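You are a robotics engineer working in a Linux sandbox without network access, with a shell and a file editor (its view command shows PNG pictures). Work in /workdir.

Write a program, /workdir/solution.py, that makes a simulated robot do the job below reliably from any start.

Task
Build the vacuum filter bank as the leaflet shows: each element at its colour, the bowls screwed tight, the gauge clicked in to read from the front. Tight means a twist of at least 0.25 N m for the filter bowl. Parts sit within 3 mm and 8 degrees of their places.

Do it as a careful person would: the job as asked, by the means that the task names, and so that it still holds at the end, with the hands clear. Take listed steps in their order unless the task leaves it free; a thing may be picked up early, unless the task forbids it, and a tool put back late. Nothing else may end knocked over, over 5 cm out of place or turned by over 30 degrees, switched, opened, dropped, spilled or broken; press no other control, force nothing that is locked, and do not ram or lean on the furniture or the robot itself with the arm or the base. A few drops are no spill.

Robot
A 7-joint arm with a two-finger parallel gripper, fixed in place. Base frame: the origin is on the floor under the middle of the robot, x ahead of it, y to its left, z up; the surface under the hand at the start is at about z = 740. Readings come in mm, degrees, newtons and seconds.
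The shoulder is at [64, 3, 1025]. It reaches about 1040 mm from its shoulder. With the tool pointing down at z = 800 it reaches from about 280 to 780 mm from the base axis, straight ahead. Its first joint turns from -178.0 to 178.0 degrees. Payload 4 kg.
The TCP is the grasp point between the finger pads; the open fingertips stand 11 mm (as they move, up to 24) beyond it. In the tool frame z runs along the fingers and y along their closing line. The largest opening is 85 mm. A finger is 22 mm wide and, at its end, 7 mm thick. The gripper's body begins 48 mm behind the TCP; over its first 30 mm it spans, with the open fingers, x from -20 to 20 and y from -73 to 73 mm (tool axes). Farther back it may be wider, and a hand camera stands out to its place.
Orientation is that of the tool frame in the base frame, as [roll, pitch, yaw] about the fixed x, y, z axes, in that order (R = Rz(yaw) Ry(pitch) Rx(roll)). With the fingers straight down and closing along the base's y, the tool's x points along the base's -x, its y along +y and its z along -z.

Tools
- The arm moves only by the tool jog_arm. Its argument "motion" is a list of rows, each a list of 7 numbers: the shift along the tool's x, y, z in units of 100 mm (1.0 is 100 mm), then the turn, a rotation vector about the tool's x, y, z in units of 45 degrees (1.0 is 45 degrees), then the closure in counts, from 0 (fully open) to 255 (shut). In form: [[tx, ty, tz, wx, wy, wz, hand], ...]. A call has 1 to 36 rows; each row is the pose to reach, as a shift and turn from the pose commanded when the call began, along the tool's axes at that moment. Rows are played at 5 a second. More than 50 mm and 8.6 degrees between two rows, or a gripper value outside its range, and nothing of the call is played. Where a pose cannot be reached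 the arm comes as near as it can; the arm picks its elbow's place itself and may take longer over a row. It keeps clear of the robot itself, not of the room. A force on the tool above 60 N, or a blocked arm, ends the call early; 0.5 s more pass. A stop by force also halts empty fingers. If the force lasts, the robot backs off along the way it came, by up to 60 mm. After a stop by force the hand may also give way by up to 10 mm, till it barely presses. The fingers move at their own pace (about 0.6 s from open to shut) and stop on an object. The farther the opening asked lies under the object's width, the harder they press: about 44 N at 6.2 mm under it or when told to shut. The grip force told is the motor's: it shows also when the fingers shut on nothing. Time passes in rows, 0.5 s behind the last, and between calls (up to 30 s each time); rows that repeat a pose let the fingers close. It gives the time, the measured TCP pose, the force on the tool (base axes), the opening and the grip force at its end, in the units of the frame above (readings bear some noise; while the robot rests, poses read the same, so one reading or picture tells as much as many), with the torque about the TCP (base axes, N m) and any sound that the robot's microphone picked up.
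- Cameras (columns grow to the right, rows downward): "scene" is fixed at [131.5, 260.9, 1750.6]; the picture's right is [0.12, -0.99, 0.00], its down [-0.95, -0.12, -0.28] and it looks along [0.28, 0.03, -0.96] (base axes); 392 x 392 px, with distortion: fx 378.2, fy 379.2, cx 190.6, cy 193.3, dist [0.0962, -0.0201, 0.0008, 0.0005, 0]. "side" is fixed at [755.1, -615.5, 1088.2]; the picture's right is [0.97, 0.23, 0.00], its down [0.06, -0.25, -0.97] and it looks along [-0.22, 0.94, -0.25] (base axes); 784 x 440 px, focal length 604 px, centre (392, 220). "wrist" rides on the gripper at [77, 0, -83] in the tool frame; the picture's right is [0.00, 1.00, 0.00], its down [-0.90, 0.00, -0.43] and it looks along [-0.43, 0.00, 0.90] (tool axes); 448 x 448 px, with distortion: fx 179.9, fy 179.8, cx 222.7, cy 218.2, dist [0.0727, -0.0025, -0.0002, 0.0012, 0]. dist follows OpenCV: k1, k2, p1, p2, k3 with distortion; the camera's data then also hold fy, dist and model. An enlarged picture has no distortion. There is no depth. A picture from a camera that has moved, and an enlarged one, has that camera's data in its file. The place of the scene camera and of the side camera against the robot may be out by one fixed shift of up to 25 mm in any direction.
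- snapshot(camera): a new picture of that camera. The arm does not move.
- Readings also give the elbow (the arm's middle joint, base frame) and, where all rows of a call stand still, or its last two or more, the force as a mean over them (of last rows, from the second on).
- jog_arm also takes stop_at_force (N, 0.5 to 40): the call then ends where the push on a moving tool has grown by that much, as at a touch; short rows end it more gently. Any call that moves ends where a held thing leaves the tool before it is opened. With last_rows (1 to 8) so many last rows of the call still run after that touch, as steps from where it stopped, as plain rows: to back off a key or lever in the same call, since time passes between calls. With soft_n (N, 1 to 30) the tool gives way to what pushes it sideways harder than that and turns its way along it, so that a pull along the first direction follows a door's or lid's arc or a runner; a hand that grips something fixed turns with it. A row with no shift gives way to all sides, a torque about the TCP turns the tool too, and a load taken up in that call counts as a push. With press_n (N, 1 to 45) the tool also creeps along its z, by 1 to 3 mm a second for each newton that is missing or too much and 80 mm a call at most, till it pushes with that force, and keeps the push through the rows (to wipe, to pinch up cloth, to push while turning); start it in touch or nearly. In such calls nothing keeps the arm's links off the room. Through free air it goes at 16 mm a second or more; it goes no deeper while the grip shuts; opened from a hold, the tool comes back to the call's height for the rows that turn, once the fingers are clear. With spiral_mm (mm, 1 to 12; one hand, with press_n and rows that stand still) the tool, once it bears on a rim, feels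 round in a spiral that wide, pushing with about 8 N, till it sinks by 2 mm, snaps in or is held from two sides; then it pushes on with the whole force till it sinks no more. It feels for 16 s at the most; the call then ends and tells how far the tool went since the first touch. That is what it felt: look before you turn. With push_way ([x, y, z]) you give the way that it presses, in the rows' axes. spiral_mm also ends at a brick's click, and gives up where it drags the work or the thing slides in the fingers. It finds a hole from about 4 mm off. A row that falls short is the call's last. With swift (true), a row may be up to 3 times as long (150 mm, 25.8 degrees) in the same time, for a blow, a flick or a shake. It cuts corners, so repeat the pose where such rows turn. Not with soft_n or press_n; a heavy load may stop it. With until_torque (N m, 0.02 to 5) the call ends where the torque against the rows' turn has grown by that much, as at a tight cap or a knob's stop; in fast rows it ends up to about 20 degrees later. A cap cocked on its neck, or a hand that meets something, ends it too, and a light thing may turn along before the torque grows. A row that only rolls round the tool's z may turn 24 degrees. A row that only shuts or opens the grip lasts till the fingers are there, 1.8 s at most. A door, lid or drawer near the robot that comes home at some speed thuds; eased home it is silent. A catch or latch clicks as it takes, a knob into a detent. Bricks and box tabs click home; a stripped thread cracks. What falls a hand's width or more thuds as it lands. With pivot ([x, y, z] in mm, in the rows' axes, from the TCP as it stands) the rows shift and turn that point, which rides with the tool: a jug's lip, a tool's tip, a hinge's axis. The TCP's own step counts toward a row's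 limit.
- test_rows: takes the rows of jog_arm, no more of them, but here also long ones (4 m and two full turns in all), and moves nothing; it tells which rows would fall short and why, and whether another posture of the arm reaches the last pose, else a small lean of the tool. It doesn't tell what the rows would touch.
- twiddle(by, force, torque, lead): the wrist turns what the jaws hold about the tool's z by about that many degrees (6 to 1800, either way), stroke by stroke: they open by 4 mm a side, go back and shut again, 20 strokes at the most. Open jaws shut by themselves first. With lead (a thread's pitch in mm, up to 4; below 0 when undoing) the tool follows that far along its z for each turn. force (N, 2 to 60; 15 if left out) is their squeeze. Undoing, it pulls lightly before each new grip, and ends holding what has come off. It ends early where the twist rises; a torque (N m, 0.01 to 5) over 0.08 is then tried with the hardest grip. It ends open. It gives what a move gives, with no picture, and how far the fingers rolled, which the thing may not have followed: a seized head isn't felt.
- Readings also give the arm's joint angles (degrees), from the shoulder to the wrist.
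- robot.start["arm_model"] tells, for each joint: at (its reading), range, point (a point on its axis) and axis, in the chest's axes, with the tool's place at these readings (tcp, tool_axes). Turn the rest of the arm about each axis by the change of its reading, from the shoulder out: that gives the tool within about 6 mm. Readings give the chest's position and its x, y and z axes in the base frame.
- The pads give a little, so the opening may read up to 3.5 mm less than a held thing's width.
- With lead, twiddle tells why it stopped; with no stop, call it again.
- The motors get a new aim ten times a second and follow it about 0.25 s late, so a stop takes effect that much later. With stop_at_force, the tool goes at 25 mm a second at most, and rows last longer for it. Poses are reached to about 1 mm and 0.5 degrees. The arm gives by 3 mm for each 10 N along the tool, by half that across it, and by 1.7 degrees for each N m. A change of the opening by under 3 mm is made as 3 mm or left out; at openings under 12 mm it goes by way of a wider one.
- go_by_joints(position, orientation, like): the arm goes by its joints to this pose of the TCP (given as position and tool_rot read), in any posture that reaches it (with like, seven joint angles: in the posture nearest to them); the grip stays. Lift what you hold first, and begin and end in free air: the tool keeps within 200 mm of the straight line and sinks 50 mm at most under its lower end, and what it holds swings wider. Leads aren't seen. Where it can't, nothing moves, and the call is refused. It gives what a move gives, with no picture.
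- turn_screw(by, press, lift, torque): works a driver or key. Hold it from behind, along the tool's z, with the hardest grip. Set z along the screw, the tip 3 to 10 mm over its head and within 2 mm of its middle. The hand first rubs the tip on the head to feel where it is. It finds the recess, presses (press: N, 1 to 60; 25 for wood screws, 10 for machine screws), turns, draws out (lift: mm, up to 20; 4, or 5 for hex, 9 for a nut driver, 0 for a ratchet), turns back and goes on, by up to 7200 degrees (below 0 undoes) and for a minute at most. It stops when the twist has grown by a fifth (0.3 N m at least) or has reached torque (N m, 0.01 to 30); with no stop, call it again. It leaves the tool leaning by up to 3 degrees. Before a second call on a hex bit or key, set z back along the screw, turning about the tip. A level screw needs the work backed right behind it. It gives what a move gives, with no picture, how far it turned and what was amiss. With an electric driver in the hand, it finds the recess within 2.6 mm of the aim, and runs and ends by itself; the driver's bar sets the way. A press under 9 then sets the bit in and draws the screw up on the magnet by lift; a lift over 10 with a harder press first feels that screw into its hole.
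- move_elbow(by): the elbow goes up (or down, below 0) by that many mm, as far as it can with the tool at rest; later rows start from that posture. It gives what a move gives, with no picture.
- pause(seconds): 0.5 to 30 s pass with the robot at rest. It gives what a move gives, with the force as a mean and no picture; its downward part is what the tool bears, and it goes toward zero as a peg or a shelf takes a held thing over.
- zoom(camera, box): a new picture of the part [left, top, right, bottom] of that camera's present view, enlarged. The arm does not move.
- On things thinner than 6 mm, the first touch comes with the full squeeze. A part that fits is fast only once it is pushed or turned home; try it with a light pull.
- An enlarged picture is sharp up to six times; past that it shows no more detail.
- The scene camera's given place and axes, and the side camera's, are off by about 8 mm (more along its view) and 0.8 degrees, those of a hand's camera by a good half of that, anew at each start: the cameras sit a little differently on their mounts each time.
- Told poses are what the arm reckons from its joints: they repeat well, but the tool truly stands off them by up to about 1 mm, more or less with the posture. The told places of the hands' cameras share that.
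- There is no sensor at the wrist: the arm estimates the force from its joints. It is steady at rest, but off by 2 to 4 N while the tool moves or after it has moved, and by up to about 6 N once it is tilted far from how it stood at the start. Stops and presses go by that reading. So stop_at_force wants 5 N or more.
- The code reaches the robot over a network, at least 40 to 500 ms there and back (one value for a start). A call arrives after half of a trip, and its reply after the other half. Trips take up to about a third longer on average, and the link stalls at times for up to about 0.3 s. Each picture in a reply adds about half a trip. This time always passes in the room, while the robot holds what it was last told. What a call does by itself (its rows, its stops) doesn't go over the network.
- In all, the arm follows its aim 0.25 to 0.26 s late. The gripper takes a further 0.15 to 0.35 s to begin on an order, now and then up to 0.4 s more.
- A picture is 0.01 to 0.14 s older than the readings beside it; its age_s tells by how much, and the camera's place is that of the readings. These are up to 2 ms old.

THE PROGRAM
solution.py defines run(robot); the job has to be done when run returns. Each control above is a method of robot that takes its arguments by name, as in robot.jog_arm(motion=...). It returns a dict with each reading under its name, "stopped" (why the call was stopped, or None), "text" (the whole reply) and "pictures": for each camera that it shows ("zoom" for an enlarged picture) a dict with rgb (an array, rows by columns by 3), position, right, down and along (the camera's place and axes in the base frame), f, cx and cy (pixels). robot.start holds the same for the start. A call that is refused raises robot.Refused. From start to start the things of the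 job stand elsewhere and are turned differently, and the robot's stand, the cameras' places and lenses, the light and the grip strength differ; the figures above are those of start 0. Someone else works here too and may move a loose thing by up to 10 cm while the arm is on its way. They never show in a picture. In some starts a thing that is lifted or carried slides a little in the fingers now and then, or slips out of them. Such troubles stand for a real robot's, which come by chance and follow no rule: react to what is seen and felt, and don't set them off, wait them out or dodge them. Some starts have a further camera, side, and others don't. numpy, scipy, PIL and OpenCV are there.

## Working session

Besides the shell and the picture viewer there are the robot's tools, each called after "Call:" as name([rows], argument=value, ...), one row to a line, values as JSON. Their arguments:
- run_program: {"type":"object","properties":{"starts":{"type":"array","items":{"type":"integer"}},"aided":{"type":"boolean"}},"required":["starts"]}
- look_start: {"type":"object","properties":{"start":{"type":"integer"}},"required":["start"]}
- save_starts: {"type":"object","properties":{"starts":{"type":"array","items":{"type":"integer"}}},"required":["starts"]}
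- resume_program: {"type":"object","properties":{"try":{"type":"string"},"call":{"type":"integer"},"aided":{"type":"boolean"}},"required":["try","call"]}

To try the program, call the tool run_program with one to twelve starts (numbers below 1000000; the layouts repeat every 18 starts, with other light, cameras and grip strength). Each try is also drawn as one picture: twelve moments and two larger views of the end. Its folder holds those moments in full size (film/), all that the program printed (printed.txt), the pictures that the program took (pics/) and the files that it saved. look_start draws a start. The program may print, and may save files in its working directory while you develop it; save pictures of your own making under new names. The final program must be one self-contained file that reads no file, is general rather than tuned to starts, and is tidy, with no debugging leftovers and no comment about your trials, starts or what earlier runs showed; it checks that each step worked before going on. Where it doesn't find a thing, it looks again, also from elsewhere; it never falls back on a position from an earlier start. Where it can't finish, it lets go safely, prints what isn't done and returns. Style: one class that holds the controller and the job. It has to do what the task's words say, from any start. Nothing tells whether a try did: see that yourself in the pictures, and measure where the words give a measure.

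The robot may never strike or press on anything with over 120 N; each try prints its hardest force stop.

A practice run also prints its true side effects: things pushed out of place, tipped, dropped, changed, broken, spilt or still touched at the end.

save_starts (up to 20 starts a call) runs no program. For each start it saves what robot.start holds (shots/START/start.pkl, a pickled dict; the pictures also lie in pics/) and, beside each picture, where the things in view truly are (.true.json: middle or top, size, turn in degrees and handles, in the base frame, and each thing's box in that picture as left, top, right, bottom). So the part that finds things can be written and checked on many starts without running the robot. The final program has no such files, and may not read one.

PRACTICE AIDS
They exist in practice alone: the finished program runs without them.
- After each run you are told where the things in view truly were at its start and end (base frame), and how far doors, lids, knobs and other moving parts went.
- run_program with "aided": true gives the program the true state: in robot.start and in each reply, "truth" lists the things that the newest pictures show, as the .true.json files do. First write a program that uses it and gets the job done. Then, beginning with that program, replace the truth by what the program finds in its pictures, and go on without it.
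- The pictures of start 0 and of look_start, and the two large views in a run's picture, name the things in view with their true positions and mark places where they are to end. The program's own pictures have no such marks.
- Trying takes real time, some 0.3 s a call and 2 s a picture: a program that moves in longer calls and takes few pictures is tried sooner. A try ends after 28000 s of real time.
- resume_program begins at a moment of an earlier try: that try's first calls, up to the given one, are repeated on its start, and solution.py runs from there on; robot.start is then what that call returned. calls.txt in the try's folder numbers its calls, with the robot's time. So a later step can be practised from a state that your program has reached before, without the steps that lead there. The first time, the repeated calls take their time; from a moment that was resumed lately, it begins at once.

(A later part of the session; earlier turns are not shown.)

Call:
run_program(starts=[10])

```text
start 10: the program ran to its end; ended at 367 s after 122 calls; force stops 0; side effects: bank seal1 is still touched; picture: runs/011_start10/film.png
truly, at the start (base frame, mm): filter manifold middle [447.0, -92.0, 770.0], turned -95.0 degrees; seal ring middle [382.0, 305.0, 760.0], turned 90.0 degrees; core tube middle [330.0, 304.0, 773.0], turned 171.0 degrees; white filter element middle [512.0, 167.0, 769.0], turned 44.0 degrees; seal ring middle [382.0, 220.0, 760.0], turned 90.0 degrees; core tube middle [456.0, 220.0, 773.0], turned 90.0 degrees; yellow filter element middle [531.0, 340.0, 769.0], turned 50.0 degrees; seal ring middle [382.0, 135.0, 760.0], turned 90.0 degrees; core tube middle [630.0, 66.0, 765.0], turned 76.0 degrees; green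 filter element middle [528.0, 220.0, 769.0], turned 90.0 degrees; filter bowl middle [503.0, -315.0, 782.0], turned 90.0 degrees; filter bowl middle [503.0, -400.0, 782.0], turned 90.0 degrees; filter bowl middle [503.0, -485.0, 782.0], turned 90.0 degrees; vacuum gauge middle [398.0, -400.0, 768.0], turned -90.0 degrees; parts board middle [448.0, 220.0, 750.0], turned -90.0 degrees; leaflet middle [783.0, -86.0, 873.0], turned -87.0 degrees
truly, at the end (base frame, mm): filter manifold middle [447.0, -92.0, 770.0], turned -95.0 degrees; seal ring middle [382.0, 305.0, 760.0], turned 90.0 degrees; core tube middle [330.0, 304.0, 773.0], turned 171.0 degrees; white filter element middle [512.0, 167.0, 769.0], turned 44.0 degrees; seal ring middle [385.0, 219.0, 762.0], turned 90.0 degrees; core tube middle [456.0, 220.0, 773.0], turned 90.0 degrees; yellow filter element middle [531.0, 340.0, 769.0], turned 50.0 degrees; seal ring middle [382.0, 135.0, 760.0], turned 90.0 degrees; core tube middle [630.0, 66.0, 765.0], turned 76.0 degrees; green filter element middle [528.0, 220.0, 769.0], turned 90.0 degrees; filter bowl middle [503.0, -315.0, 782.0], turned 90.0 degrees; filter bowl middle [503.0, -400.0, 782.0], turned 90.0 degrees; filter bowl middle [503.0, -485.0, 782.0], turned 90.0 degrees; vacuum gauge middle [398.0, -400.0, 768.0], turned -90.0 degrees; parts board middle [448.0, 220.0, 750.0], turned -90.0 degrees
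1, 65] [40, 332, 871, 23, -8, 9]
[  245 #40]    q [134, 56, 97, 129, -48, 51, 35] want [79, 19, 0, 127, 39, 42, -63] [56, 331, 880, -24, -9, -8]
[  245 #41] examine core tube [328. 307. 765.] -> ([330.3, 304.2, 772.1], 'tilt', 0.0, [0.75, 0.61], None, False)
[  251 #41]    q [-46, 44, 65, 132, -42, 78, 114] want [-90, 29, 0, 131, -23, 55, 78] [-58, 184, 852, 33, 16, 27]
[  251 #42] examine core tube [ 244. -112.  748.] -> None
[  256 #42]    q [90, 32, 76, 90, -35, 75, 33] want [44, 19, 0, 88, 0, 65, 0] [44, 478, 1026, 0, -8, 1]
[  260 #43]    q [44, 51, 66, 50, -49, 92, 23] want [21, 42, 0, 49, 0, 82, 0] [21, 638, 1028, 0, -8, 0]
[  264 #44]    q [47, 32, 85, 95, -37, 76, 37] want [-5, 15, 0, 93, 0, 64, 0] [-6, 449, 1029, 0, -8, 1]
[  280 #45]    q [20, 44, 56, 102, -66, 72, 69] want [-14, 34, 0, 100, -35, 47, 45] [1, 498, 872, 23, -10, 6]
[  284 #46]    q [69, 58, 80, 102, -45, 54, 25] want [27, 34, 0, 100, 35, 48, -45] [12, 499, 875, -23, -10, -5]
[  284 #47] examine core tube [629.  66. 763.] -> ([630.6, 65.9, 764.4], 'tilt', 0.0, [0.74, 0.69], None, False)
[  289 #47]    q [-29, 58, 65, 25, -57, 101, 13] want [-40, 54, 0, 23, 0, 94, 0] [-40, 694, 1032, 0, -8, 0]
[  292 #48]    q [-43, 54, 71, 44, -55, 96, 22] want [-63, 45, 0, 43, 0, 84, 0] [-63, 654, 1032, 0, -8, 0]
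[  312 #50]    q [-14, -4, 46, 113, 3, 61, -2] want [-62, -2, 0, 112, 0, 61, 1] [-62, 327, 1029, 0, -8, 1]
[  323 #51]    q [-55, 31, 26, 109, -50, 54, 63] want [-73, 30, 0, 108, -37, 45, 51] [-56, 452, 875, 23, -10, 6]
[  327 #52]    q [9, 38, 56, 110, -11, 38, -4] want [-27, 29, 0, 109, 37, 45, -49] [-44, 449, 879, -23, -10, -5]
[  327 #53] examine vacuum gauge [ 399. -402.  766.] -> None
[  344 #55]    q [-39, 52, 34, 51, -35, 52, 17] want [-51, 50, 0, 50, 0, 48, 0] [-51, 796, 978, 0, -32, 0]
[  344 #56] survey: boards [(False, array([ 449., -401.])), (True, array([448., 220.]))] lacking [0, 0, 0, 0, 1]
[  344 #56] grip seal ring at [382. 221. 754.] stance [34, 390, 775, 6, -3, 21] lean 0 0.2s
[  356 #57] confirm 0.54 [0.0, 0.0, 0.5] [-0.8, 1.7, -0.0]
[  366 #57]    ! [384.5, 215.7, 782.0] F [-1.0, -1.0, 0.4] w 41.0 stopped in row 4: the held thing left the tool; the commanded pose is now the measured one
Traceback (most recent call last):
  File "solution.py", line 1380, in run
    d.pick(part,seat); tool=d.line_up(seat)
    ~~~~~~^^^^^^^^^^^
  File "solution.py", line 1176, in pick
    raise RuntimeError(f"the {kind.name} did not come up")
RuntimeError: the seal ring did not come up
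```

```bash
cd /workdir; ls; wc -l src/*
```

```text
base.py
build.py
dev.py
devlog.py
exp1.py
exp2.py
exp3.py
exp4.py
m1.py
m2.py
m3.py
meas.py
mont.py
par_man.pkl
pics
runs
shots
show.py
show_truth.py
solution.py
src
start0
t1.py
t2.py
t3.py
t4.py
t5.py
truth.py
v
   56 src/10_geom.py
   54 src/20_cam.py
  259 src/30_edges.py
   40 src/40_models.py
   56 src/45_parts.py
  167 src/50_find.py
  151 src/60_arm.py
   38 src/65_grip.py
  166 src/70_job.py
  125 src/75_scene.py
  166 src/80_handle.py
   36 src/85_fit.py
 1314 total
```

```bash
cd /workdir; cat src/10_geom.py src/20_cam.py src/30_edges.py
```

```text
import functools
import itertools
import math
from types import SimpleNamespace as Record

import cv2
import numpy as np
from scipy.spatial.transform import Rotation

UP = np.array([0.0, 0.0, 1.0])


# ---------------------------------------------------------------- poses (4 x 4, mm)

def unit(v):
    return v / np.maximum(np.linalg.norm(v, axis=-1, keepdims=True), 1e-12)


def pose(rotation=np.eye(3), position=(0.0, 0.0, 0.0)):
    T = np.eye(4)
    T[:3, :3], T[:3, 3] = rotation, position
    return T


def inverse(T):
    return pose(T[:3, :3].T, -T[:3, :3].T @ T[:3, 3])


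def apply(T, points):
    return np.asarray(points, float) @ T[:3, :3].T + T[:3, 3]


def shift(x=0.0, y=0.0, z=0.0):
    return pose(position=(x, y, z))


def turn(x=0.0, y=0.0, z=0.0):
    """Rotation by a rotation vector in degrees."""
    return pose(cv2.Rodrigues(np.radians([x, y, z]).astype(float))[0])


def twist_of(T):
    """Shift (mm) and rotation vector (degrees) of a pose."""
    return T[:3, 3].copy(), Rotation.from_matrix(T[:3, :3]).as_rotvec(degrees=True)


def angle_between(a, b):
    return math.degrees(math.acos(np.clip(unit(a) @ unit(b), -1.0, 1.0)))


def heading(v):
    return math.degrees(math.atan2(v[1], v[0]))


def wrap(degrees):
    return (degrees + 180.0) % 360.0 - 180.0


# ---------------------------------------------------------------- cameras

def told_camera(picture):
    """Pose of a picture's camera as told: x right, y down, z along the view."""
    u, _, vt = np.linalg.svd(np.array([picture["right"], picture["down"], picture["along"]], float).T)
    return pose(u @ vt, picture["position"])


def make_view(picture, camera):
    """A picture, freed of distortion, with its lens data, its camera's pose and its colour gradients."""
    rgb = np.asarray(picture["rgb"], np.float32)
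    focal = np.array([picture["f"], picture.get("fy", picture["f"])], float)
    centre = np.array([picture["cx"], picture["cy"]], float) - 0.5
    shown = np.ones(rgb.shape[:2], np.float32)
    if "dist" in picture:
        lens = np.array([[focal[0], 0, centre[0]], [0, focal[1], centre[1]], [0, 0, 1]])
        maps = cv2.initUndistortRectifyMap(lens, np.array(picture["dist"], float), None, lens,
                                           rgb.shape[1::-1], cv2.CV_32FC1)
        rgb = cv2.remap(rgb, *maps, cv2.INTER_LINEAR, borderMode=cv2.BORDER_REPLICATE)
        shown = cv2.remap(shown, *maps, cv2.INTER_NEAREST)
    tone = cv2.GaussianBlur(np.sqrt(rgb + 4.0), (0, 0), 0.8)
    gx, gy = (cv2.Scharr(tone, cv2.CV_32F, dx, 1 - dx, scale=1 / 32) for dx in (1, 0))
    grain = float(np.percentile(np.sqrt((gx ** 2 + gy ** 2).sum(2)), 35))
    return Record(rgb=rgb, open=shown, gx=gx, gy=gy, faint=max(0.06, 2.2 * grain), camera=camera,
                  size=np.array(rgb.shape[1::-1]), focal=focal, centre=centre)


def project(view, points, camera=None):
    """Pixels of base-frame points; points behind the camera land far outside."""
    camera = view.camera if camera is None else camera
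    v = (np.asarray(points, float) - camera[:3, 3]) @ camera[:3, :3]
    return view.centre + view.focal * v[..., :2] / np.maximum(v[..., 2:], 1e-3)


def on_level(view, pixels, z):
    """Where the rays of pixels meet the level plane at height z."""
    flat = (np.asarray(pixels, float) - view.centre) / view.focal
    rays = np.concatenate([flat, np.ones_like(flat[..., :1])], -1) @ view.camera[:3, :3].T
    return view.camera[:3, 3] + rays * (z - view.camera[2, 3]) / np.minimum(rays[..., 2:], -0.02)


def inside(view, pixels, margin=2.0):
    return np.all((pixels >= margin) & (pixels <= view.size - 1 - margin), axis=-1)


def sample(image, pixels):
    """Bilinear samples of an image at an array of pixels."""
    flat = np.clip(pixels, -1e4, 1e4).reshape(1, -1, 2).astype(np.float32)
    parts = [cv2.remap(image, flat[:, k:k + 30000], None, cv2.INTER_LINEAR, borderMode=cv2.BORDER_REPLICATE)[0]
             for k in range(0, flat.shape[1], 30000)]
    values = np.concatenate(parts) if parts else np.zeros((0,) + image.shape[2:], image.dtype)
    return values.reshape(pixels.shape[:-1] + image.shape[2:])


# ---------------------------------------------------------------- shapes and their edges

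def circle_points(x, y, radius, z, count):
    a = np.linspace(0, 2 * np.pi, count, endpoint=False) + 0.03
    return np.stack([x + radius * np.cos(a), y + radius * np.sin(a), np.full_like(a, z)], 1)


def rectangle(x0, x1, y0, y1, z):
    corners = [(x0, y0, z), (x1, y0, z), (x1, y1, z), (x0, y1, z)]
    return list(zip(corners, corners[1:] + corners[:1]))


def make_shape(cylinders=(), circles=(), boxes=(), lines=(), glass=(), dome=None):
    """A rigid shape, by what shows in pictures.

    cylinders and glass (which hides nothing): (x, y, radius, bottom, top), upright.
    circles: (x, y, radius, z).  boxes: (low corner, high corner).  lines: (from, to).
    dome: a rounded shoulder round the z axis (radius, z and size of the rounding).
    """
    points, tangents = [np.zeros((0, 3))], [np.zeros((0, 3))]
    for x, y, r, z in circles:
        points.append(circle_points(x, y, r, z, 24 if r < 7.3 else 36 if r < 14 else 56))
        tangents.append(np.cross(UP, points[-1] - (x, y, z)) / r)
    for start, end in lines:
        start, end = np.array(start, float), np.array(end, float)
        length = np.linalg.norm(end - start)
        f = np.linspace(0.08, 0.92, 6 if length < 32 else 14 if length < 130 else 30)[:, None]
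        points.append(start + f * (end - start))
        tangents.append(np.tile(unit(end - start), (len(f), 1)))
    cylinders, glass = (np.array(c, float).reshape(-1, 5) for c in (cylinders, glass))
    boxes = np.array(boxes, float).reshape(-1, 2, 3)
    corners = np.concatenate([boxes.reshape(-1, 3)] + [[(x - r, y - r, bottom), (x + r, y + r, top)]
                                                       for x, y, r, bottom, top in (*cylinders, *glass)])
    return Record(points=np.concatenate(points), tangents=np.concatenate(tangents), cylinders=cylinders, glass=glass,
                  boxes=boxes, dome=dome, bounds=np.array([corners.min(0), corners.max(0)]))


def hidden_by(shape, points, eye, grow=-0.3):
    """Which points have the shape between them and the eye (all in the shape's frame)."""
    ray = eye - points
    ray = np.where(np.abs(ray) < 1e-9, 1e-9, ray)
    hidden = np.zeros(len(points), bool)
    for x, y, r, bottom, top in shape.cylinders:
        a, b = (bottom - grow - points[:, 2]) / ray[:, 2], (top + grow - points[:, 2]) / ray[:, 2]
        enter, leave = np.maximum(np.minimum(a, b), 0.0), np.minimum(np.maximum(a, b), 1.0)
        flat = points[:, :2] - (x, y)
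        nearest = -(flat * ray[:, :2]).sum(1) / (ray[:, :2] ** 2).sum(1)
        at = np.minimum(np.maximum(nearest, enter), leave)
        hidden |= (enter < leave) & (((flat + at[:, None] * ray[:, :2]) ** 2).sum(1) < (r + grow) ** 2)
    for low, high in shape.boxes:
        a, b = (low - grow - points) / ray, (high + grow - points) / ray
        hidden |= np.maximum(np.minimum(a, b).max(1), 0.0) < np.minimum(np.maximum(a, b).min(1), 1.0)
    return hidden


def outline(shape, eye):
    """The shape's edge points and tangents, with its silhouettes, and which of them the eye sees."""
    points, tangents = [shape.points], [shape.tangents]
    for x, y, r, bottom, top in np.concatenate([shape.cylinders, shape.glass]):
        if top - bottom < 8.5:
            continue
        to_eye = eye[:2] - (x, y)
        distance = np.linalg.norm(to_eye)
        z = np.linspace(bottom + 1.5, top - 1.5, 5 if top - bottom < 25 else 14)
        for side in (-1, 1):
            a = math.atan2(to_eye[1], to_eye[0]) + side * math.acos(min(1.0, r / max(distance, 1e-6)))
            reach = r if distance > r + 0.1 * abs(eye[2]) else 0.0
            points.append(np.stack([np.full_like(z, x + reach * math.cos(a)),
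                                    np.full_like(z, y + reach * math.sin(a)), z], 1))
            tangents.append(np.tile(UP if reach else 0 * UP, (len(z), 1)))
    if shape.dome:
        r, z, size = shape.dome
        out = circle_points(0, 0, 1, 0, 56)
        to_eye = eye - (r + size / 2) * out - (z + size / 2) * UP
        slope = np.arctan(-(to_eye * out).sum(1) / np.where(to_eye[:, 2] == 0, 1e-9, to_eye[:, 2]))[:, None]
        points.append((r + size * np.cos(slope)) * out + (z + size * np.sin(slope)) * UP)
        tangents.append(np.cross(UP, out) * (slope > 0))
    points, tangents = np.concatenate(points), np.concatenate(tangents)
    return points, tangents, tangents.any(1) & ~hidden_by(shape, points, eye)


def unhidden(view, points, blockers):
    """Which base-frame points lie in the picture with none of the blockers (shape, pose) before them."""
    pixels = project(view, points)
    seen = inside(view, pixels) & (sample(view.open, pixels) > 0.5)
    for shape, T in blockers:
        back = inverse(T)
        seen[seen] = ~hidden_by(shape, apply(back, points[seen]), apply(back, view.camera[:3, 3]), grow=0.3)
    return seen


def visible_edges(shape, T, view, blockers=()):
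    """Base-frame points and tangents of a placed shape's edges that show in a view, and their share."""
    points, tangents, seen = outline(shape, apply(inverse(T), view.camera[:3, 3]))
    points, tangents = apply(T, points[seen]), tangents[seen] @ T[:3, :3].T
    seen = unhidden(view, points, blockers)
    return points[seen], tangents[seen], seen.mean() if len(seen) else 0.0


def pixels_per_mm(view, points):
    return view.focal[0] / np.linalg.norm(points - view.camera[:3, 3], axis=-1)


def edge_normals(view, points, tangents):
    """Pixels of base-frame edge points and the edges' normals in the picture."""
    pixels = project(view, points)
    along = unit(project(view, points + 0.2 * tangents) - pixels)
    return pixels, np.stack([-along[:, 1], along[:, 0]], 1)


def nearest_edges(view, pixels, normals, reach):
    """Search along each normal, up to reach pixels, for an edge that runs the same way.

    Gives the offsets of the edges found and a weight for each, from 0 to 1.
    """
    steps = np.arange(-math.ceil(reach) - 1, math.ceil(reach) + 1.1, 0.5)
    along = np.stack([normals[:, 1], -normals[:, 0]], 1)
    grid = (pixels[:, None, None] + steps[None, :, None, None] * normals[:, None, None]
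            + np.array([-1.5, 0.0, 1.5])[None, None, :, None] * along[:, None, None])
    gx, gy = sample(view.gx, grid).mean(2), sample(view.gy, grid).mean(2)
    across = np.linalg.norm(gx * normals[:, None, :1] + gy * normals[:, None, 1:], axis=2)
    askew = np.linalg.norm(gx * along[:, None, :1] + gy * along[:, None, 1:], axis=2)
    left, mid, right = across[:, :-2], across[:, 1:-1], across[:, 2:]
    quality = mid ** 2 / (mid ** 2 + 8 * askew[:, 1:-1] ** 2 + view.faint ** 2)
    merit = np.where((mid >= left) & (mid > right), quality * mid ** 0.3, 0.0)
    merit *= np.exp(-0.5 * (steps[1:-1] / (0.7 * reach)) ** 2)
    at = np.arange(len(pixels)), merit.argmax(1)
    bend = np.minimum(left[at] - 2 * mid[at] + right[at], -1e-6)
    offsets = steps[1:-1][at[1]] + 0.25 * np.clip((left[at] - right[at]) / bend, -1, 1)
    return offsets, np.where(merit[at] > 0, quality[at], 0.0)


def match_edges(shape, T, view, blockers, reach):
    """Pair a placed shape's edge points with edges of the picture up to reach mm away."""
    points, tangents, share = visible_edges(shape, T, view, blockers)
    if len(points) < 4:
        return None
    pixels, normals = edge_normals(view, points, tangents)
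    scale = pixels_per_mm(view, points)
    offsets, weights = nearest_edges(view, pixels, normals, float(np.clip(reach * scale.mean(), 2.0, 40.0)))
    return Record(view=view, points=points, normals=normals, found=pixels + offsets[:, None] * normals,
                  offsets=offsets, weights=weights, scale=scale, share=share)


def misfit(match, points, camera=None):
    """Distances (mm) of points from the picture's edges that they were paired with."""
    return ((project(match.view, points, camera) - match.found) * match.normals).sum(1) / match.scale


def robust_step(residuals, weights, spread, offset, width):
    """One robust Gauss-Newton step for residuals(step), with a prior of that spread on offset + step."""
    r = residuals(np.zeros(len(spread)))
    J = np.stack([(residuals(step) - r) / 0.01 for step in 0.01 * np.eye(len(spread))], 1)
    prior, step = 1.0 / np.square(spread), np.zeros(len(spread))
    for soft in (2.0 * width, width, width):
        w = weights / (1 + ((r + J @ step) / soft) ** 2) / max(0.6, width) ** 2
        step = -np.linalg.solve(J.T @ (J * w[:, None]) + np.diag(prior), J.T @ (w * r) + prior * offset)
    return step


def fit(shape, T, views, spread, reaches, blockers=lambda view: (), pivot=(0.0, 0.0, 0.0)):
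    """Move a pose till the shape's edges lie on those of the views.

    spread: how far it may be off, as x, y, z (mm) and turns about these axes (degrees) through pivot.
    """
    middle = apply(T, pivot)

    def mover(v):
        return shift(*(middle + v[:3])) @ turn(*v[3:]) @ shift(*-middle)

    state = np.zeros(6)
    for reach in reaches:
        matches = [match_edges(shape, mover(state) @ T, view, blockers(view), reach) for view in views]
        matches = [match for match in matches if match]
        if not matches:
            break
        undo = inverse(mover(state))

        def residuals(step):
            change = mover(state + step) @ undo
            return np.concatenate([misfit(match, apply(change, match.points)) for match in matches])

        width = max(0.3 * reach, 0.4 / matches[0].scale.mean())
        state = state + robust_step(residuals, np.concatenate([m.weights for m in matches]), spread, state, width)
    return mover(state) @ T


def edge_support(shape, T, view, blockers=(), tolerance=0.6):
    """How well the picture bears out a placed shape's edges, from 0 to 1.

    Edges of every direction have to be there, and a good share of the shape has to be in view.
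    """
    match = match_edges(shape, T, view, blockers, 1.5 * tolerance)
    if match is None:
        return 0.0
    borne = match.weights * np.exp(-0.5 * (match.offsets / np.maximum(tolerance * match.scale, 1.1)) ** 2)
    by_direction = np.linalg.solve(match.normals.T @ match.normals + np.eye(2), (match.normals.T * borne) @ match.normals)
    return float((borne.mean() + np.linalg.eigvals(by_direction).real.min()) / 2 * min(1.0, match.share / 0.6))


def blanked(view, things):
    """A copy of a view in which placed shapes show no edges."""
    free = view.open.copy()
    for shape, T in things:
        pieces = [np.array(list(itertools.product(*box.T))) for box in shape.boxes]
        pieces += [np.concatenate([circle_points(x, y, r, z, 16) for z in (bottom, top)])
                   for x, y, r, bottom, top in (*shape.cylinders, *shape.glass)]
        for points in (apply(T, piece) for piece in pieces):
            hull = cv2.convexHull(np.clip(project(view, points), -4000, 4000).round().astype(np.int32))
            cv2.fillConvexPoly(free, hull, 0.0)
            cv2.polylines(free, [hull], True, 0.0, int(min(3 + 2 * pixels_per_mm(view, points[0]), 15)))
    return Record(**{**vars(view), "open": free, "gx": view.gx * free[..., None], "gy": view.gy * free[..., None]})


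def direction_map(view, blur):
    """Per pixel, the direction of the edge there as a unit vector of the doubled angle; nil where flat."""
    xx, yy, xy = ((a * b).sum(2) for a, b in ((view.gx, view.gx), (view.gy, view.gy), (view.gx, view.gy)))
    field = np.dstack([xx - yy, 2 * xy]) / (xx + yy + (1.5 * view.faint) ** 2)[..., None]
    field = cv2.GaussianBlur(field, (0, 0), blur)
    return np.pad((field[..., 0] + 1j * field[..., 1]).astype(np.complex64), 1)


def search(shape, attitudes, places, view, field, count, apart):
    """Try the shape in each attitude (a pose) at each place; gives the best poses that are apart."""
    if not len(places):
        return []
    eye, axes = view.camera[:3, 3], view.camera[:3, :3]
    cell = 0.22 * np.linalg.norm(places.mean(0) - eye)
    cells = np.unique(np.floor((places[:, :2] - places[:, :2].min(0)) / cell), axis=0, return_inverse=True)[1].ravel()
    scores = np.zeros((len(attitudes), len(places)), np.float32)
    for members in (np.flatnonzero(cells == k) for k in range(cells.max() + 1)):
        middle = places[members].mean(0)
        moves = ((places[members] - middle) @ axes).astype(np.float32)[:, None]
        for k, attitude in enumerate(attitudes):
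            T = shift(*middle) @ attitude
            points, tangents, seen = outline(shape, apply(inverse(T), eye))
            chosen = np.flatnonzero(seen)[::1 + seen.sum() // 100]
            points = apply(T, points[chosen])
            normals = edge_normals(view, points, tangents[chosen] @ T[:3, :3].T)[1]
            v = ((points - eye) @ axes).astype(np.float32) + moves
            depth = np.maximum(v[..., 2], 1.0)
            column, row = (np.clip(v[..., i] / depth * float(view.focal[i]) + float(view.centre[i] + 1.5),
                                   0, int(view.size[i]) + 1).astype(np.int32) for i in (0, 1))
            wanted = ((normals[:, 0] - 1j * normals[:, 1]) ** 2).astype(np.complex64)
            main = (wanted * wanted.sum().conjugate()).real > 0
            halves = np.stack([wanted * half / max(half.sum(), 8) for half in (main, ~main)], 1).astype(np.complex64)
            borne = (field.take(row * field.shape[1] + column) @ halves).real
            scores[k, members] = borne.mean(1) + borne.min(1)
    found, turns = [], np.array([a[:3, :3] for a in attitudes])
    for _ in range(count):
        k, at = np.unravel_index(scores.argmax(), scores.shape)
        if scores[k, at] <= 0:
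            break
        found.append((float(scores[k, at]), shift(*places[at]) @ attitudes[k]))
        alike = np.einsum("nij,ij->n", turns, turns[k]) > 1 + 2 * math.cos(math.radians(35))
        scores[np.ix_(alike, np.linalg.norm(places - places[at], axis=1) < apart)] = 0
    return found
```

```bash
cd /workdir; cat src/40_models.py src/45_parts.py src/50_find.py
```

```text
# ---------------------------------------------------------------- the things of the job
# Manifold, boards and leaflet: x to the right and y to the back as seen from the front, z up from the table.
# Parts: z along the axis, from the end that goes down.

TABLE_Z = 740.0
BOARD_TOP = 8.0
STATIONS = (-102.0, -25.0, 52.0)
SOCKET_X = 114.9
BAR_TOP, BOSS_TOP, SPIGOT_TOP, SOCKET_TOP = 30.8, 45.0, 61.0, 43.6


def label_points(x):
    """Points of a station's label that its writing leaves free."""
    return np.array([(x + dx, y, 8.2) for dx in np.linspace(-25, 25, 7) for y in (-50.8, -37.4)])


MANIFOLD = make_shape(
    cylinders=[c for x in STATIONS for c in ((x, 0, 20.4, BAR_TOP, 42.6), (x, 0, 18.55, 42.6, BOSS_TOP),
                                             (x, 0, 4.76, BOSS_TOP, 59.7))] + [(SOCKET_X, 0, 9.6, BAR_TOP, SOCKET_TOP)],
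    circles=[c for x in STATIONS for c in ((x, 0, 20.4, 42.6), (x, 0, 18.55, BOSS_TOP), (x, 0, 4.76, 59.7))]
    + [(SOCKET_X, 0, 9.6, SOCKET_TOP), (SOCKET_X, 0, 5.37, SOCKET_TOP)],
    boxes=[((-134.3, -31.2, 8), (132.5, 31.2, BAR_TOP)), ((-141.5, -56, 0), (137.5, 55.5, 7.5))],
    lines=[line for x in STATIONS for line in rectangle(x - 28, x + 28, -52.5, -35.7, 8.2)]
    + rectangle(-141.5, 137.5, -56, 55.5, 7.5))

BOARD = make_shape(boxes=[((-130, -120, 0), (130, 120, BOARD_TOP))],
                   lines=rectangle(-129.6, 129.6, -119.6, 119.6, 7.3) + rectangle(-55.1, 55.1, -117.3, -105, 8.1))
BOARD_LABEL = ((-55, -117, 0), (55, -105, BOARD_TOP))
RING_STANDS = make_shape(
    cylinders=[c for x in (-85, 0, 85) for c in ((x, -66, 23, 8, 15), (x, -66, 18, 15, 21), (x, 8, 4.5, 8, 17.5))],
    circles=[(x, -66, 18.1, 21) for x in (-85, 0, 85)], boxes=[BOARD_LABEL])
GAUGE_BLOCK = make_shape(cylinders=[(0, -50, 17.5, 8, 22)], boxes=[BOARD_LABEL])

LEAFLET_LEAN = turn(x=62.0)
LEAFLET = make_shape(
    boxes=[((-210, 0, -6), (210, 300, -0.5)), ((-150, 40, -120), (150, 240, -6))],
    lines=rectangle(-210, 210, 0, 300, 0) + [((-202, y, 0), (202, y, 0)) for y in (136, 264)]
    + [((x, 8, 0), (x, 264, 0)) for x in (-101, 0, 101)])


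def make_kind(name, shape, paint, rests, width, wall, bites, entry, seat, either_way=False):
    """A kind of part.

    paint: circles (radius, z) on the surface that bears its colour.  rests: the tilts that it can come to rest in.
    width, wall: its width between the jaws and the stretch of its axis that has this width.
    bites: where on its axis the pads take it and how far their tips pass that point, the best first.
    entry, seat: the heights of its foot, on the manifold, where it meets its mate and where it is home.
    either_way: its two ends are alike.
    """
    skin = [circle_points(0, 0, r, z, 16) for _, _, r, bottom, top in (*shape.cylinders, *shape.glass)
            for z in np.linspace(bottom, top, 2 + int((top - bottom) / 10))]
    height = shape.bounds[1, 2]
    return Record(name=name, shape=shape, paint=np.concatenate([circle_points(0, 0, r, z, 24) for r, z in paint]),
                  rests=rests, width=width, wall=wall, bites=bites, entry=entry, seat=seat, either_way=either_way,
                  height=height, middle=height / 2 * UP, skin=np.concatenate(skin),
                  other_way=shift(z=height) @ turn(y=180), size=float(np.linalg.norm(np.ptp(shape.bounds, axis=0)[1:])))


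def hollow(outer, inner, height):
    return make_shape(cylinders=[(0, 0, outer, 0, height)],
                      circles=[(0, 0, r, z) for r in (outer, inner) for z in (0, height)])


RING = make_kind(
    "seal ring", hollow(26.0, 20.8, 5.0), paint=[(23.4, 0), (23.4, 5)], rests=(0, 25, 50), either_way=True,
    width=52.0, wall=(0, 5), bites=[(2.5, 3.7), (2.5, 1.8)], entry=BOSS_TOP, seat=BAR_TOP)
TUBE = make_kind(
    "core tube", hollow(8.0, 5.2, 50.0), paint=[(6.5, 0), (6.5, 50)], rests=(0, 90), either_way=True,
    width=16.0, wall=(0, 50), bites=[(37, 10), (34, 4), (32, 1), (32, -2), (20, 0)], entry=SPIGOT_TOP, seat=BOSS_TOP)
ELEMENT = make_kind(
    "filter element", hollow(16.45, 8.7, 42.0), paint=[(12.5, 0), (16.2, 21), (12.5, 42)], rests=(0, 18, 90), either_way=True,
    width=32.9, wall=(0, 42), bites=[(31, 10), (29, 4)], entry=BOSS_TOP + TUBE.height, seat=BOSS_TOP)
BOWL = make_kind(
    "filter bowl",
    make_shape(cylinders=[(0, 0, 25.8, 0, 12.1)], glass=[(0, 0, 24.5, 12.1, 60), (0, 0, 22, 60, 68.4)],
               dome=(15.5, 60, 9), circles=[(0, 0, r, z) for r in (25.8, 21.0) for z in (0, 12.1)]),
    paint=[(23.4, 0), (25.8, 6), (23.4, 12.1)], rests=(0, 91, 180),
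    width=49.0, wall=(13, 60), bites=[(47, 9), (40, 8)], entry=BOSS_TOP + TUBE.height, seat=BAR_TOP + RING.height)
GAUGE = make_kind(
    "vacuum gauge",
    make_shape(cylinders=[(0, 0, 20, 17.5, 34), (0, 0, 18, 34, 35), (0, 0, 7, 11, 17.5), (0, 0, 4.9, 0, 11)],
               circles=[(0, 0, 18, 35), (0, 0, 20, 34), (0, 0, 20, 17.5), (0, 0, 4.9, 0)]),
    paint=[(5, 35), (12, 35)], rests=(0, 50, 90, 180),
    width=40.0, wall=(17.5, 34), bites=[(26, 10), (26, 5)], entry=SOCKET_TOP, seat=SOCKET_TOP - 11.0)
NEEDLE_AT_REST = 210.0


def middle_of(kind, T):
    return apply(T, kind.middle)


def set_on_origin(kind, T):
    """The shift that brings a part's middle over the origin and its lowest point to height nil."""
    return shift(*-middle_of(kind, T)[:2], -apply(T, kind.skin)[:, 2].min())


# ---------------------------------------------------------------- finding things in pictures

def colour_at(view, points):
    return sample(view.rgb, project(view, points))


def label_colours(view, T):
    """The mean colour of each station's label, for a manifold at T."""
    return np.array([np.median(colour_at(view, apply(T, label_points(x))), axis=0) for x in STATIONS])


def level_places(view, step, mask=None, z=TABLE_Z):
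    """Places on the table, step pixels apart, that the view shows (where a mask is set)."""
    pixels = np.stack(np.meshgrid(np.arange(0, view.size[0], step), np.arange(0, view.size[1], step)), -1)
    pixels = pixels.reshape(-1, 2)
    if mask is not None:
        pixels = pixels[sample(mask.astype(np.float32), pixels) > 0.5]
    places = on_level(view, pixels, z)
    places[:, 2] = TABLE_Z
    distance = np.hypot(places[:, 0], places[:, 1])
    return places[(distance > 240) & (distance < 1020) & (places[:, 0] > -0.35 * distance)]


def find_level(shape, view, places, yaws, lean=np.eye(4), loose=0.01):
    """Poses of a large thing that stands level on the table, the best borne out first: (support, pose)."""
    scale = float(pixels_per_mm(view, places.mean(0))) if len(places) else 1.0
    attitudes, blockers, results = [turn(z=yaw) @ lean for yaw in yaws], [view.hand], []
    for _, T in search(shape, attitudes, places, view, direction_map(view, max(1.5, 3 * scale)), 8, 25.0):
        T = fit(shape, T, [view], (15, 15, loose, 0.01, 0.01, 5), (8, 6, 4, 3, 2), lambda _: blockers)
        results.append((edge_support(shape, T, view, blockers, tolerance=1.5), T))
    return sorted(results, key=lambda result: -result[0])


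def find_manifold(view, least):
    """The manifold's pose in a wide view, with at least that support and a label at each station, or None."""
    step = max(3, int(6 * pixels_per_mm(view, on_level(view, view.size / 2, TABLE_Z))))
    for support, T in find_level(MANIFOLD, view, level_places(view, step), range(0, 360, 5), loose=15.0):
        labels = label_colours(view, T) + 3.0
        bare = colour_at(view, apply(T, [((a + b) / 2, -44, 8) for a, b in zip(STATIONS, STATIONS[1:])])).mean(0) + 3.0
        contrasts = np.linalg.norm(np.log(labels / bare), axis=1)
        if support > least and contrasts.min() > 0.2 and np.ptp(tint(labels), axis=0).min() > 0.3:
            return T
    return None


def calibrate(views, poses, T, blockers):
    """Fit the hand camera's true seat and the manifold's pose T to views of it from several sides.

    poses: the manifold's pose as each view alone shows it.  Gives the seat, in the told camera's frame, and T.
    """
    spread, state = (8, 8, 12, 1, 1, 1, 20, 20, 2, 0.05, 0.05, 5), np.zeros(12)

    def unpack(v):
        return shift(*v[:3]) @ turn(*v[3:6]), shift(*v[6:9]) @ T @ turn(*v[9:])

    for reach in (1.5, 1.2, 1.0, 0.7):
        matches = [match_edges(MANIFOLD, at, view, blockers(view), reach) for view, at in zip(views, poses)]
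        local = [apply(inverse(at), match.points) for match, at in zip(matches, poses)]

        def residuals(step):
            seat, placed = unpack(state + step)
            return np.concatenate([misfit(match, apply(placed, points), match.view.told @ seat)
                                   for match, points in zip(matches, local)])

        for width in (4.0, 1.0, 0.4):
            state = state + robust_step(residuals, np.concatenate([m.weights for m in matches]), spread, state, width)
        seat, placed = unpack(state)
        poses = [placed] * len(views)
        for view in views:
            view.camera = view.told @ seat
    return seat, placed


def ground(points, fixtures):
    """The height of what lies under each point: the table or a fixed thing on it."""
    z = np.full(len(points), TABLE_Z)
    for shape, T in fixtures:
        local = apply(inverse(T), points)[:, :2]
        for low, high in shape.boxes:
            over = np.all((local > low[:2]) & (local < high[:2]), axis=1)
            z[over] = np.maximum(z[over], TABLE_Z + high[2])
    return z


def tint(colour):
    """A colour's red and blue against its green, whatever its brightness."""
    red, green, blue = np.moveaxis(np.asarray(colour) + 0.02, -1, 0)
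    return np.stack([np.log(red / green), np.log(blue / green)], -1)


def part_colour(kind, T, view, blockers=()):
    """The colour that a part at T shows, or None where its coloured surface is out of sight."""
    points = apply(T, kind.paint[~hidden_by(kind.shape, kind.paint, apply(inverse(T), view.camera[:3, 3]))])
    points = points[unhidden(view, points, blockers)] if len(points) else points
    return np.median(colour_at(view, points), axis=0) if len(points) > 5 else None


def station_for(colour, labels):
    """The number of the station whose label has this colour, or None."""
    white = labels[labels.min(1).argmax()]
    wanted = tint(labels / white)
    gaps = np.linalg.norm(tint(colour / white) - wanted, axis=1) / (0.2 + 0.45 * np.linalg.norm(wanted, axis=1))
    k = int(gaps.argmin())
    return k if gaps[k] < 1 and colour.max() > 0.35 * labels[k].max() else None


def right_colour(kind, colour, labels):
    """Whether a part of that kind can have the colour, in the light that the labels show."""
    if colour is None:
        return kind in (TUBE, GAUGE)
    if kind is ELEMENT:
        return station_for(colour, labels) is not None
    shade = colour / labels[labels.min(1).argmax()]
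    if kind is RING:
        return tint(shade)[0] > 0.5
    plain = np.linalg.norm(tint(shade)) < 0.45
    return plain and (shade.mean() < 0.6 if kind is BOWL else shade.mean() > 0.5 if kind is GAUGE else True)


def find_parts(kind, view, fixtures, labels, near=None, within=None):
    """Poses in which a view may show a part of that kind, the best borne out first: (support, pose)."""
    scale = float(pixels_per_mm(view, on_level(view, view.size / 2, TABLE_Z)))
    field, blockers, found = direction_map(view, max(1.0, 1.2 * scale)), [view.hand], []
    busy = cv2.blur(np.abs(field[1:-1, 1:-1]), (1 + int(1.3 * kind.width * scale),) * 2) > 0.06
    for tilt in kind.rests:
        rest, level = set_on_origin(kind, turn(y=tilt)) @ turn(y=tilt), tilt % 180 == 0
        step = max(2, round((1.8 if level and kind is TUBE else 2.8) * scale))
        places = level_places(view, step, busy, TABLE_Z + 4 + apply(rest, kind.middle)[2])
        if near is not None:
            places = places[np.linalg.norm(places[:, :2] - near[:2], axis=1) < within]
        places[:, 2] = ground(places, fixtures)
        count = 1 + int(35 * math.sin(math.radians(tilt))) // (2 if kind.either_way and tilt == 90 else 1)
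        attitudes = [turn(z=yaw) @ rest for yaw in np.arange(count) / count * (180 if kind.either_way and tilt == 90 else 360)]
        for _, T in search(kind.shape, attitudes, places, view, field, 5, 0.6 * kind.width):
            lean = 0.5 * scale if level else 4.0
            T = fit(kind.shape, T, [view], (4, 4, 2.0 * scale, lean, lean, 6), (3, 2, 1.5, 1), lambda _: blockers, kind.middle)
            if right_colour(kind, part_colour(kind, T, view, blockers), labels):
                found.append((edge_support(kind.shape, T, view, blockers) * (1 - tilt / 900), T))
    return sorted(found, key=lambda result: -result[0])


def settle(kind, T, views, blockers, reaches=(3, 2, 1.5, 1, 0.7, 0.6)):
    """A part's pose fitted to close views; one that is nearly upright is taken to be so."""
    T = fit(kind.shape, T, views, (5, 5, 8, 12, 12, 12), reaches, blockers, kind.middle)
    if kind.either_way and T[2, 2] < 0:
        T = T @ kind.other_way
    if angle_between(T[:3, 2], UP) < 3.5:
        T = shift(*middle_of(kind, T)) @ turn(z=heading(T[:3, 0])) @ shift(*-kind.middle)
        T = fit(kind.shape, T, views, (2, 2, 3, 0.001, 0.001, 0.001), (1, 0.7, 0.6), blockers, kind.middle)
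    return T


def read_dial(T, view):
    """The gauge's pose with its -y toward the dial's foot, going by the red needle; None if that does not show."""
    angles = np.radians(np.arange(0, 360, 1.0))[:, None]
    radii = np.linspace(5, 12, 15)
    points = apply(T, np.stack([radii * np.cos(angles), radii * np.sin(angles), 0 * angles * radii + GAUGE.height], -1))
    if angle_between(T[:3, 2], view.camera[:3, 3] - T[:3, 3]) > 65 or not unhidden(view, points[:, -1], [view.hand]).all():
        return None
    redness = tint(colour_at(view, points) + 10.0)[..., 0].mean(1)
    redness -= np.median(redness)
    if redness.max() < 0.15:
        return None
    weights = np.maximum(redness - 0.5 * redness.max(), 0.0)
    return T @ turn(z=math.degrees(np.angle(weights @ np.exp(1j * angles[:, 0]))) - NEEDLE_AT_REST)
```

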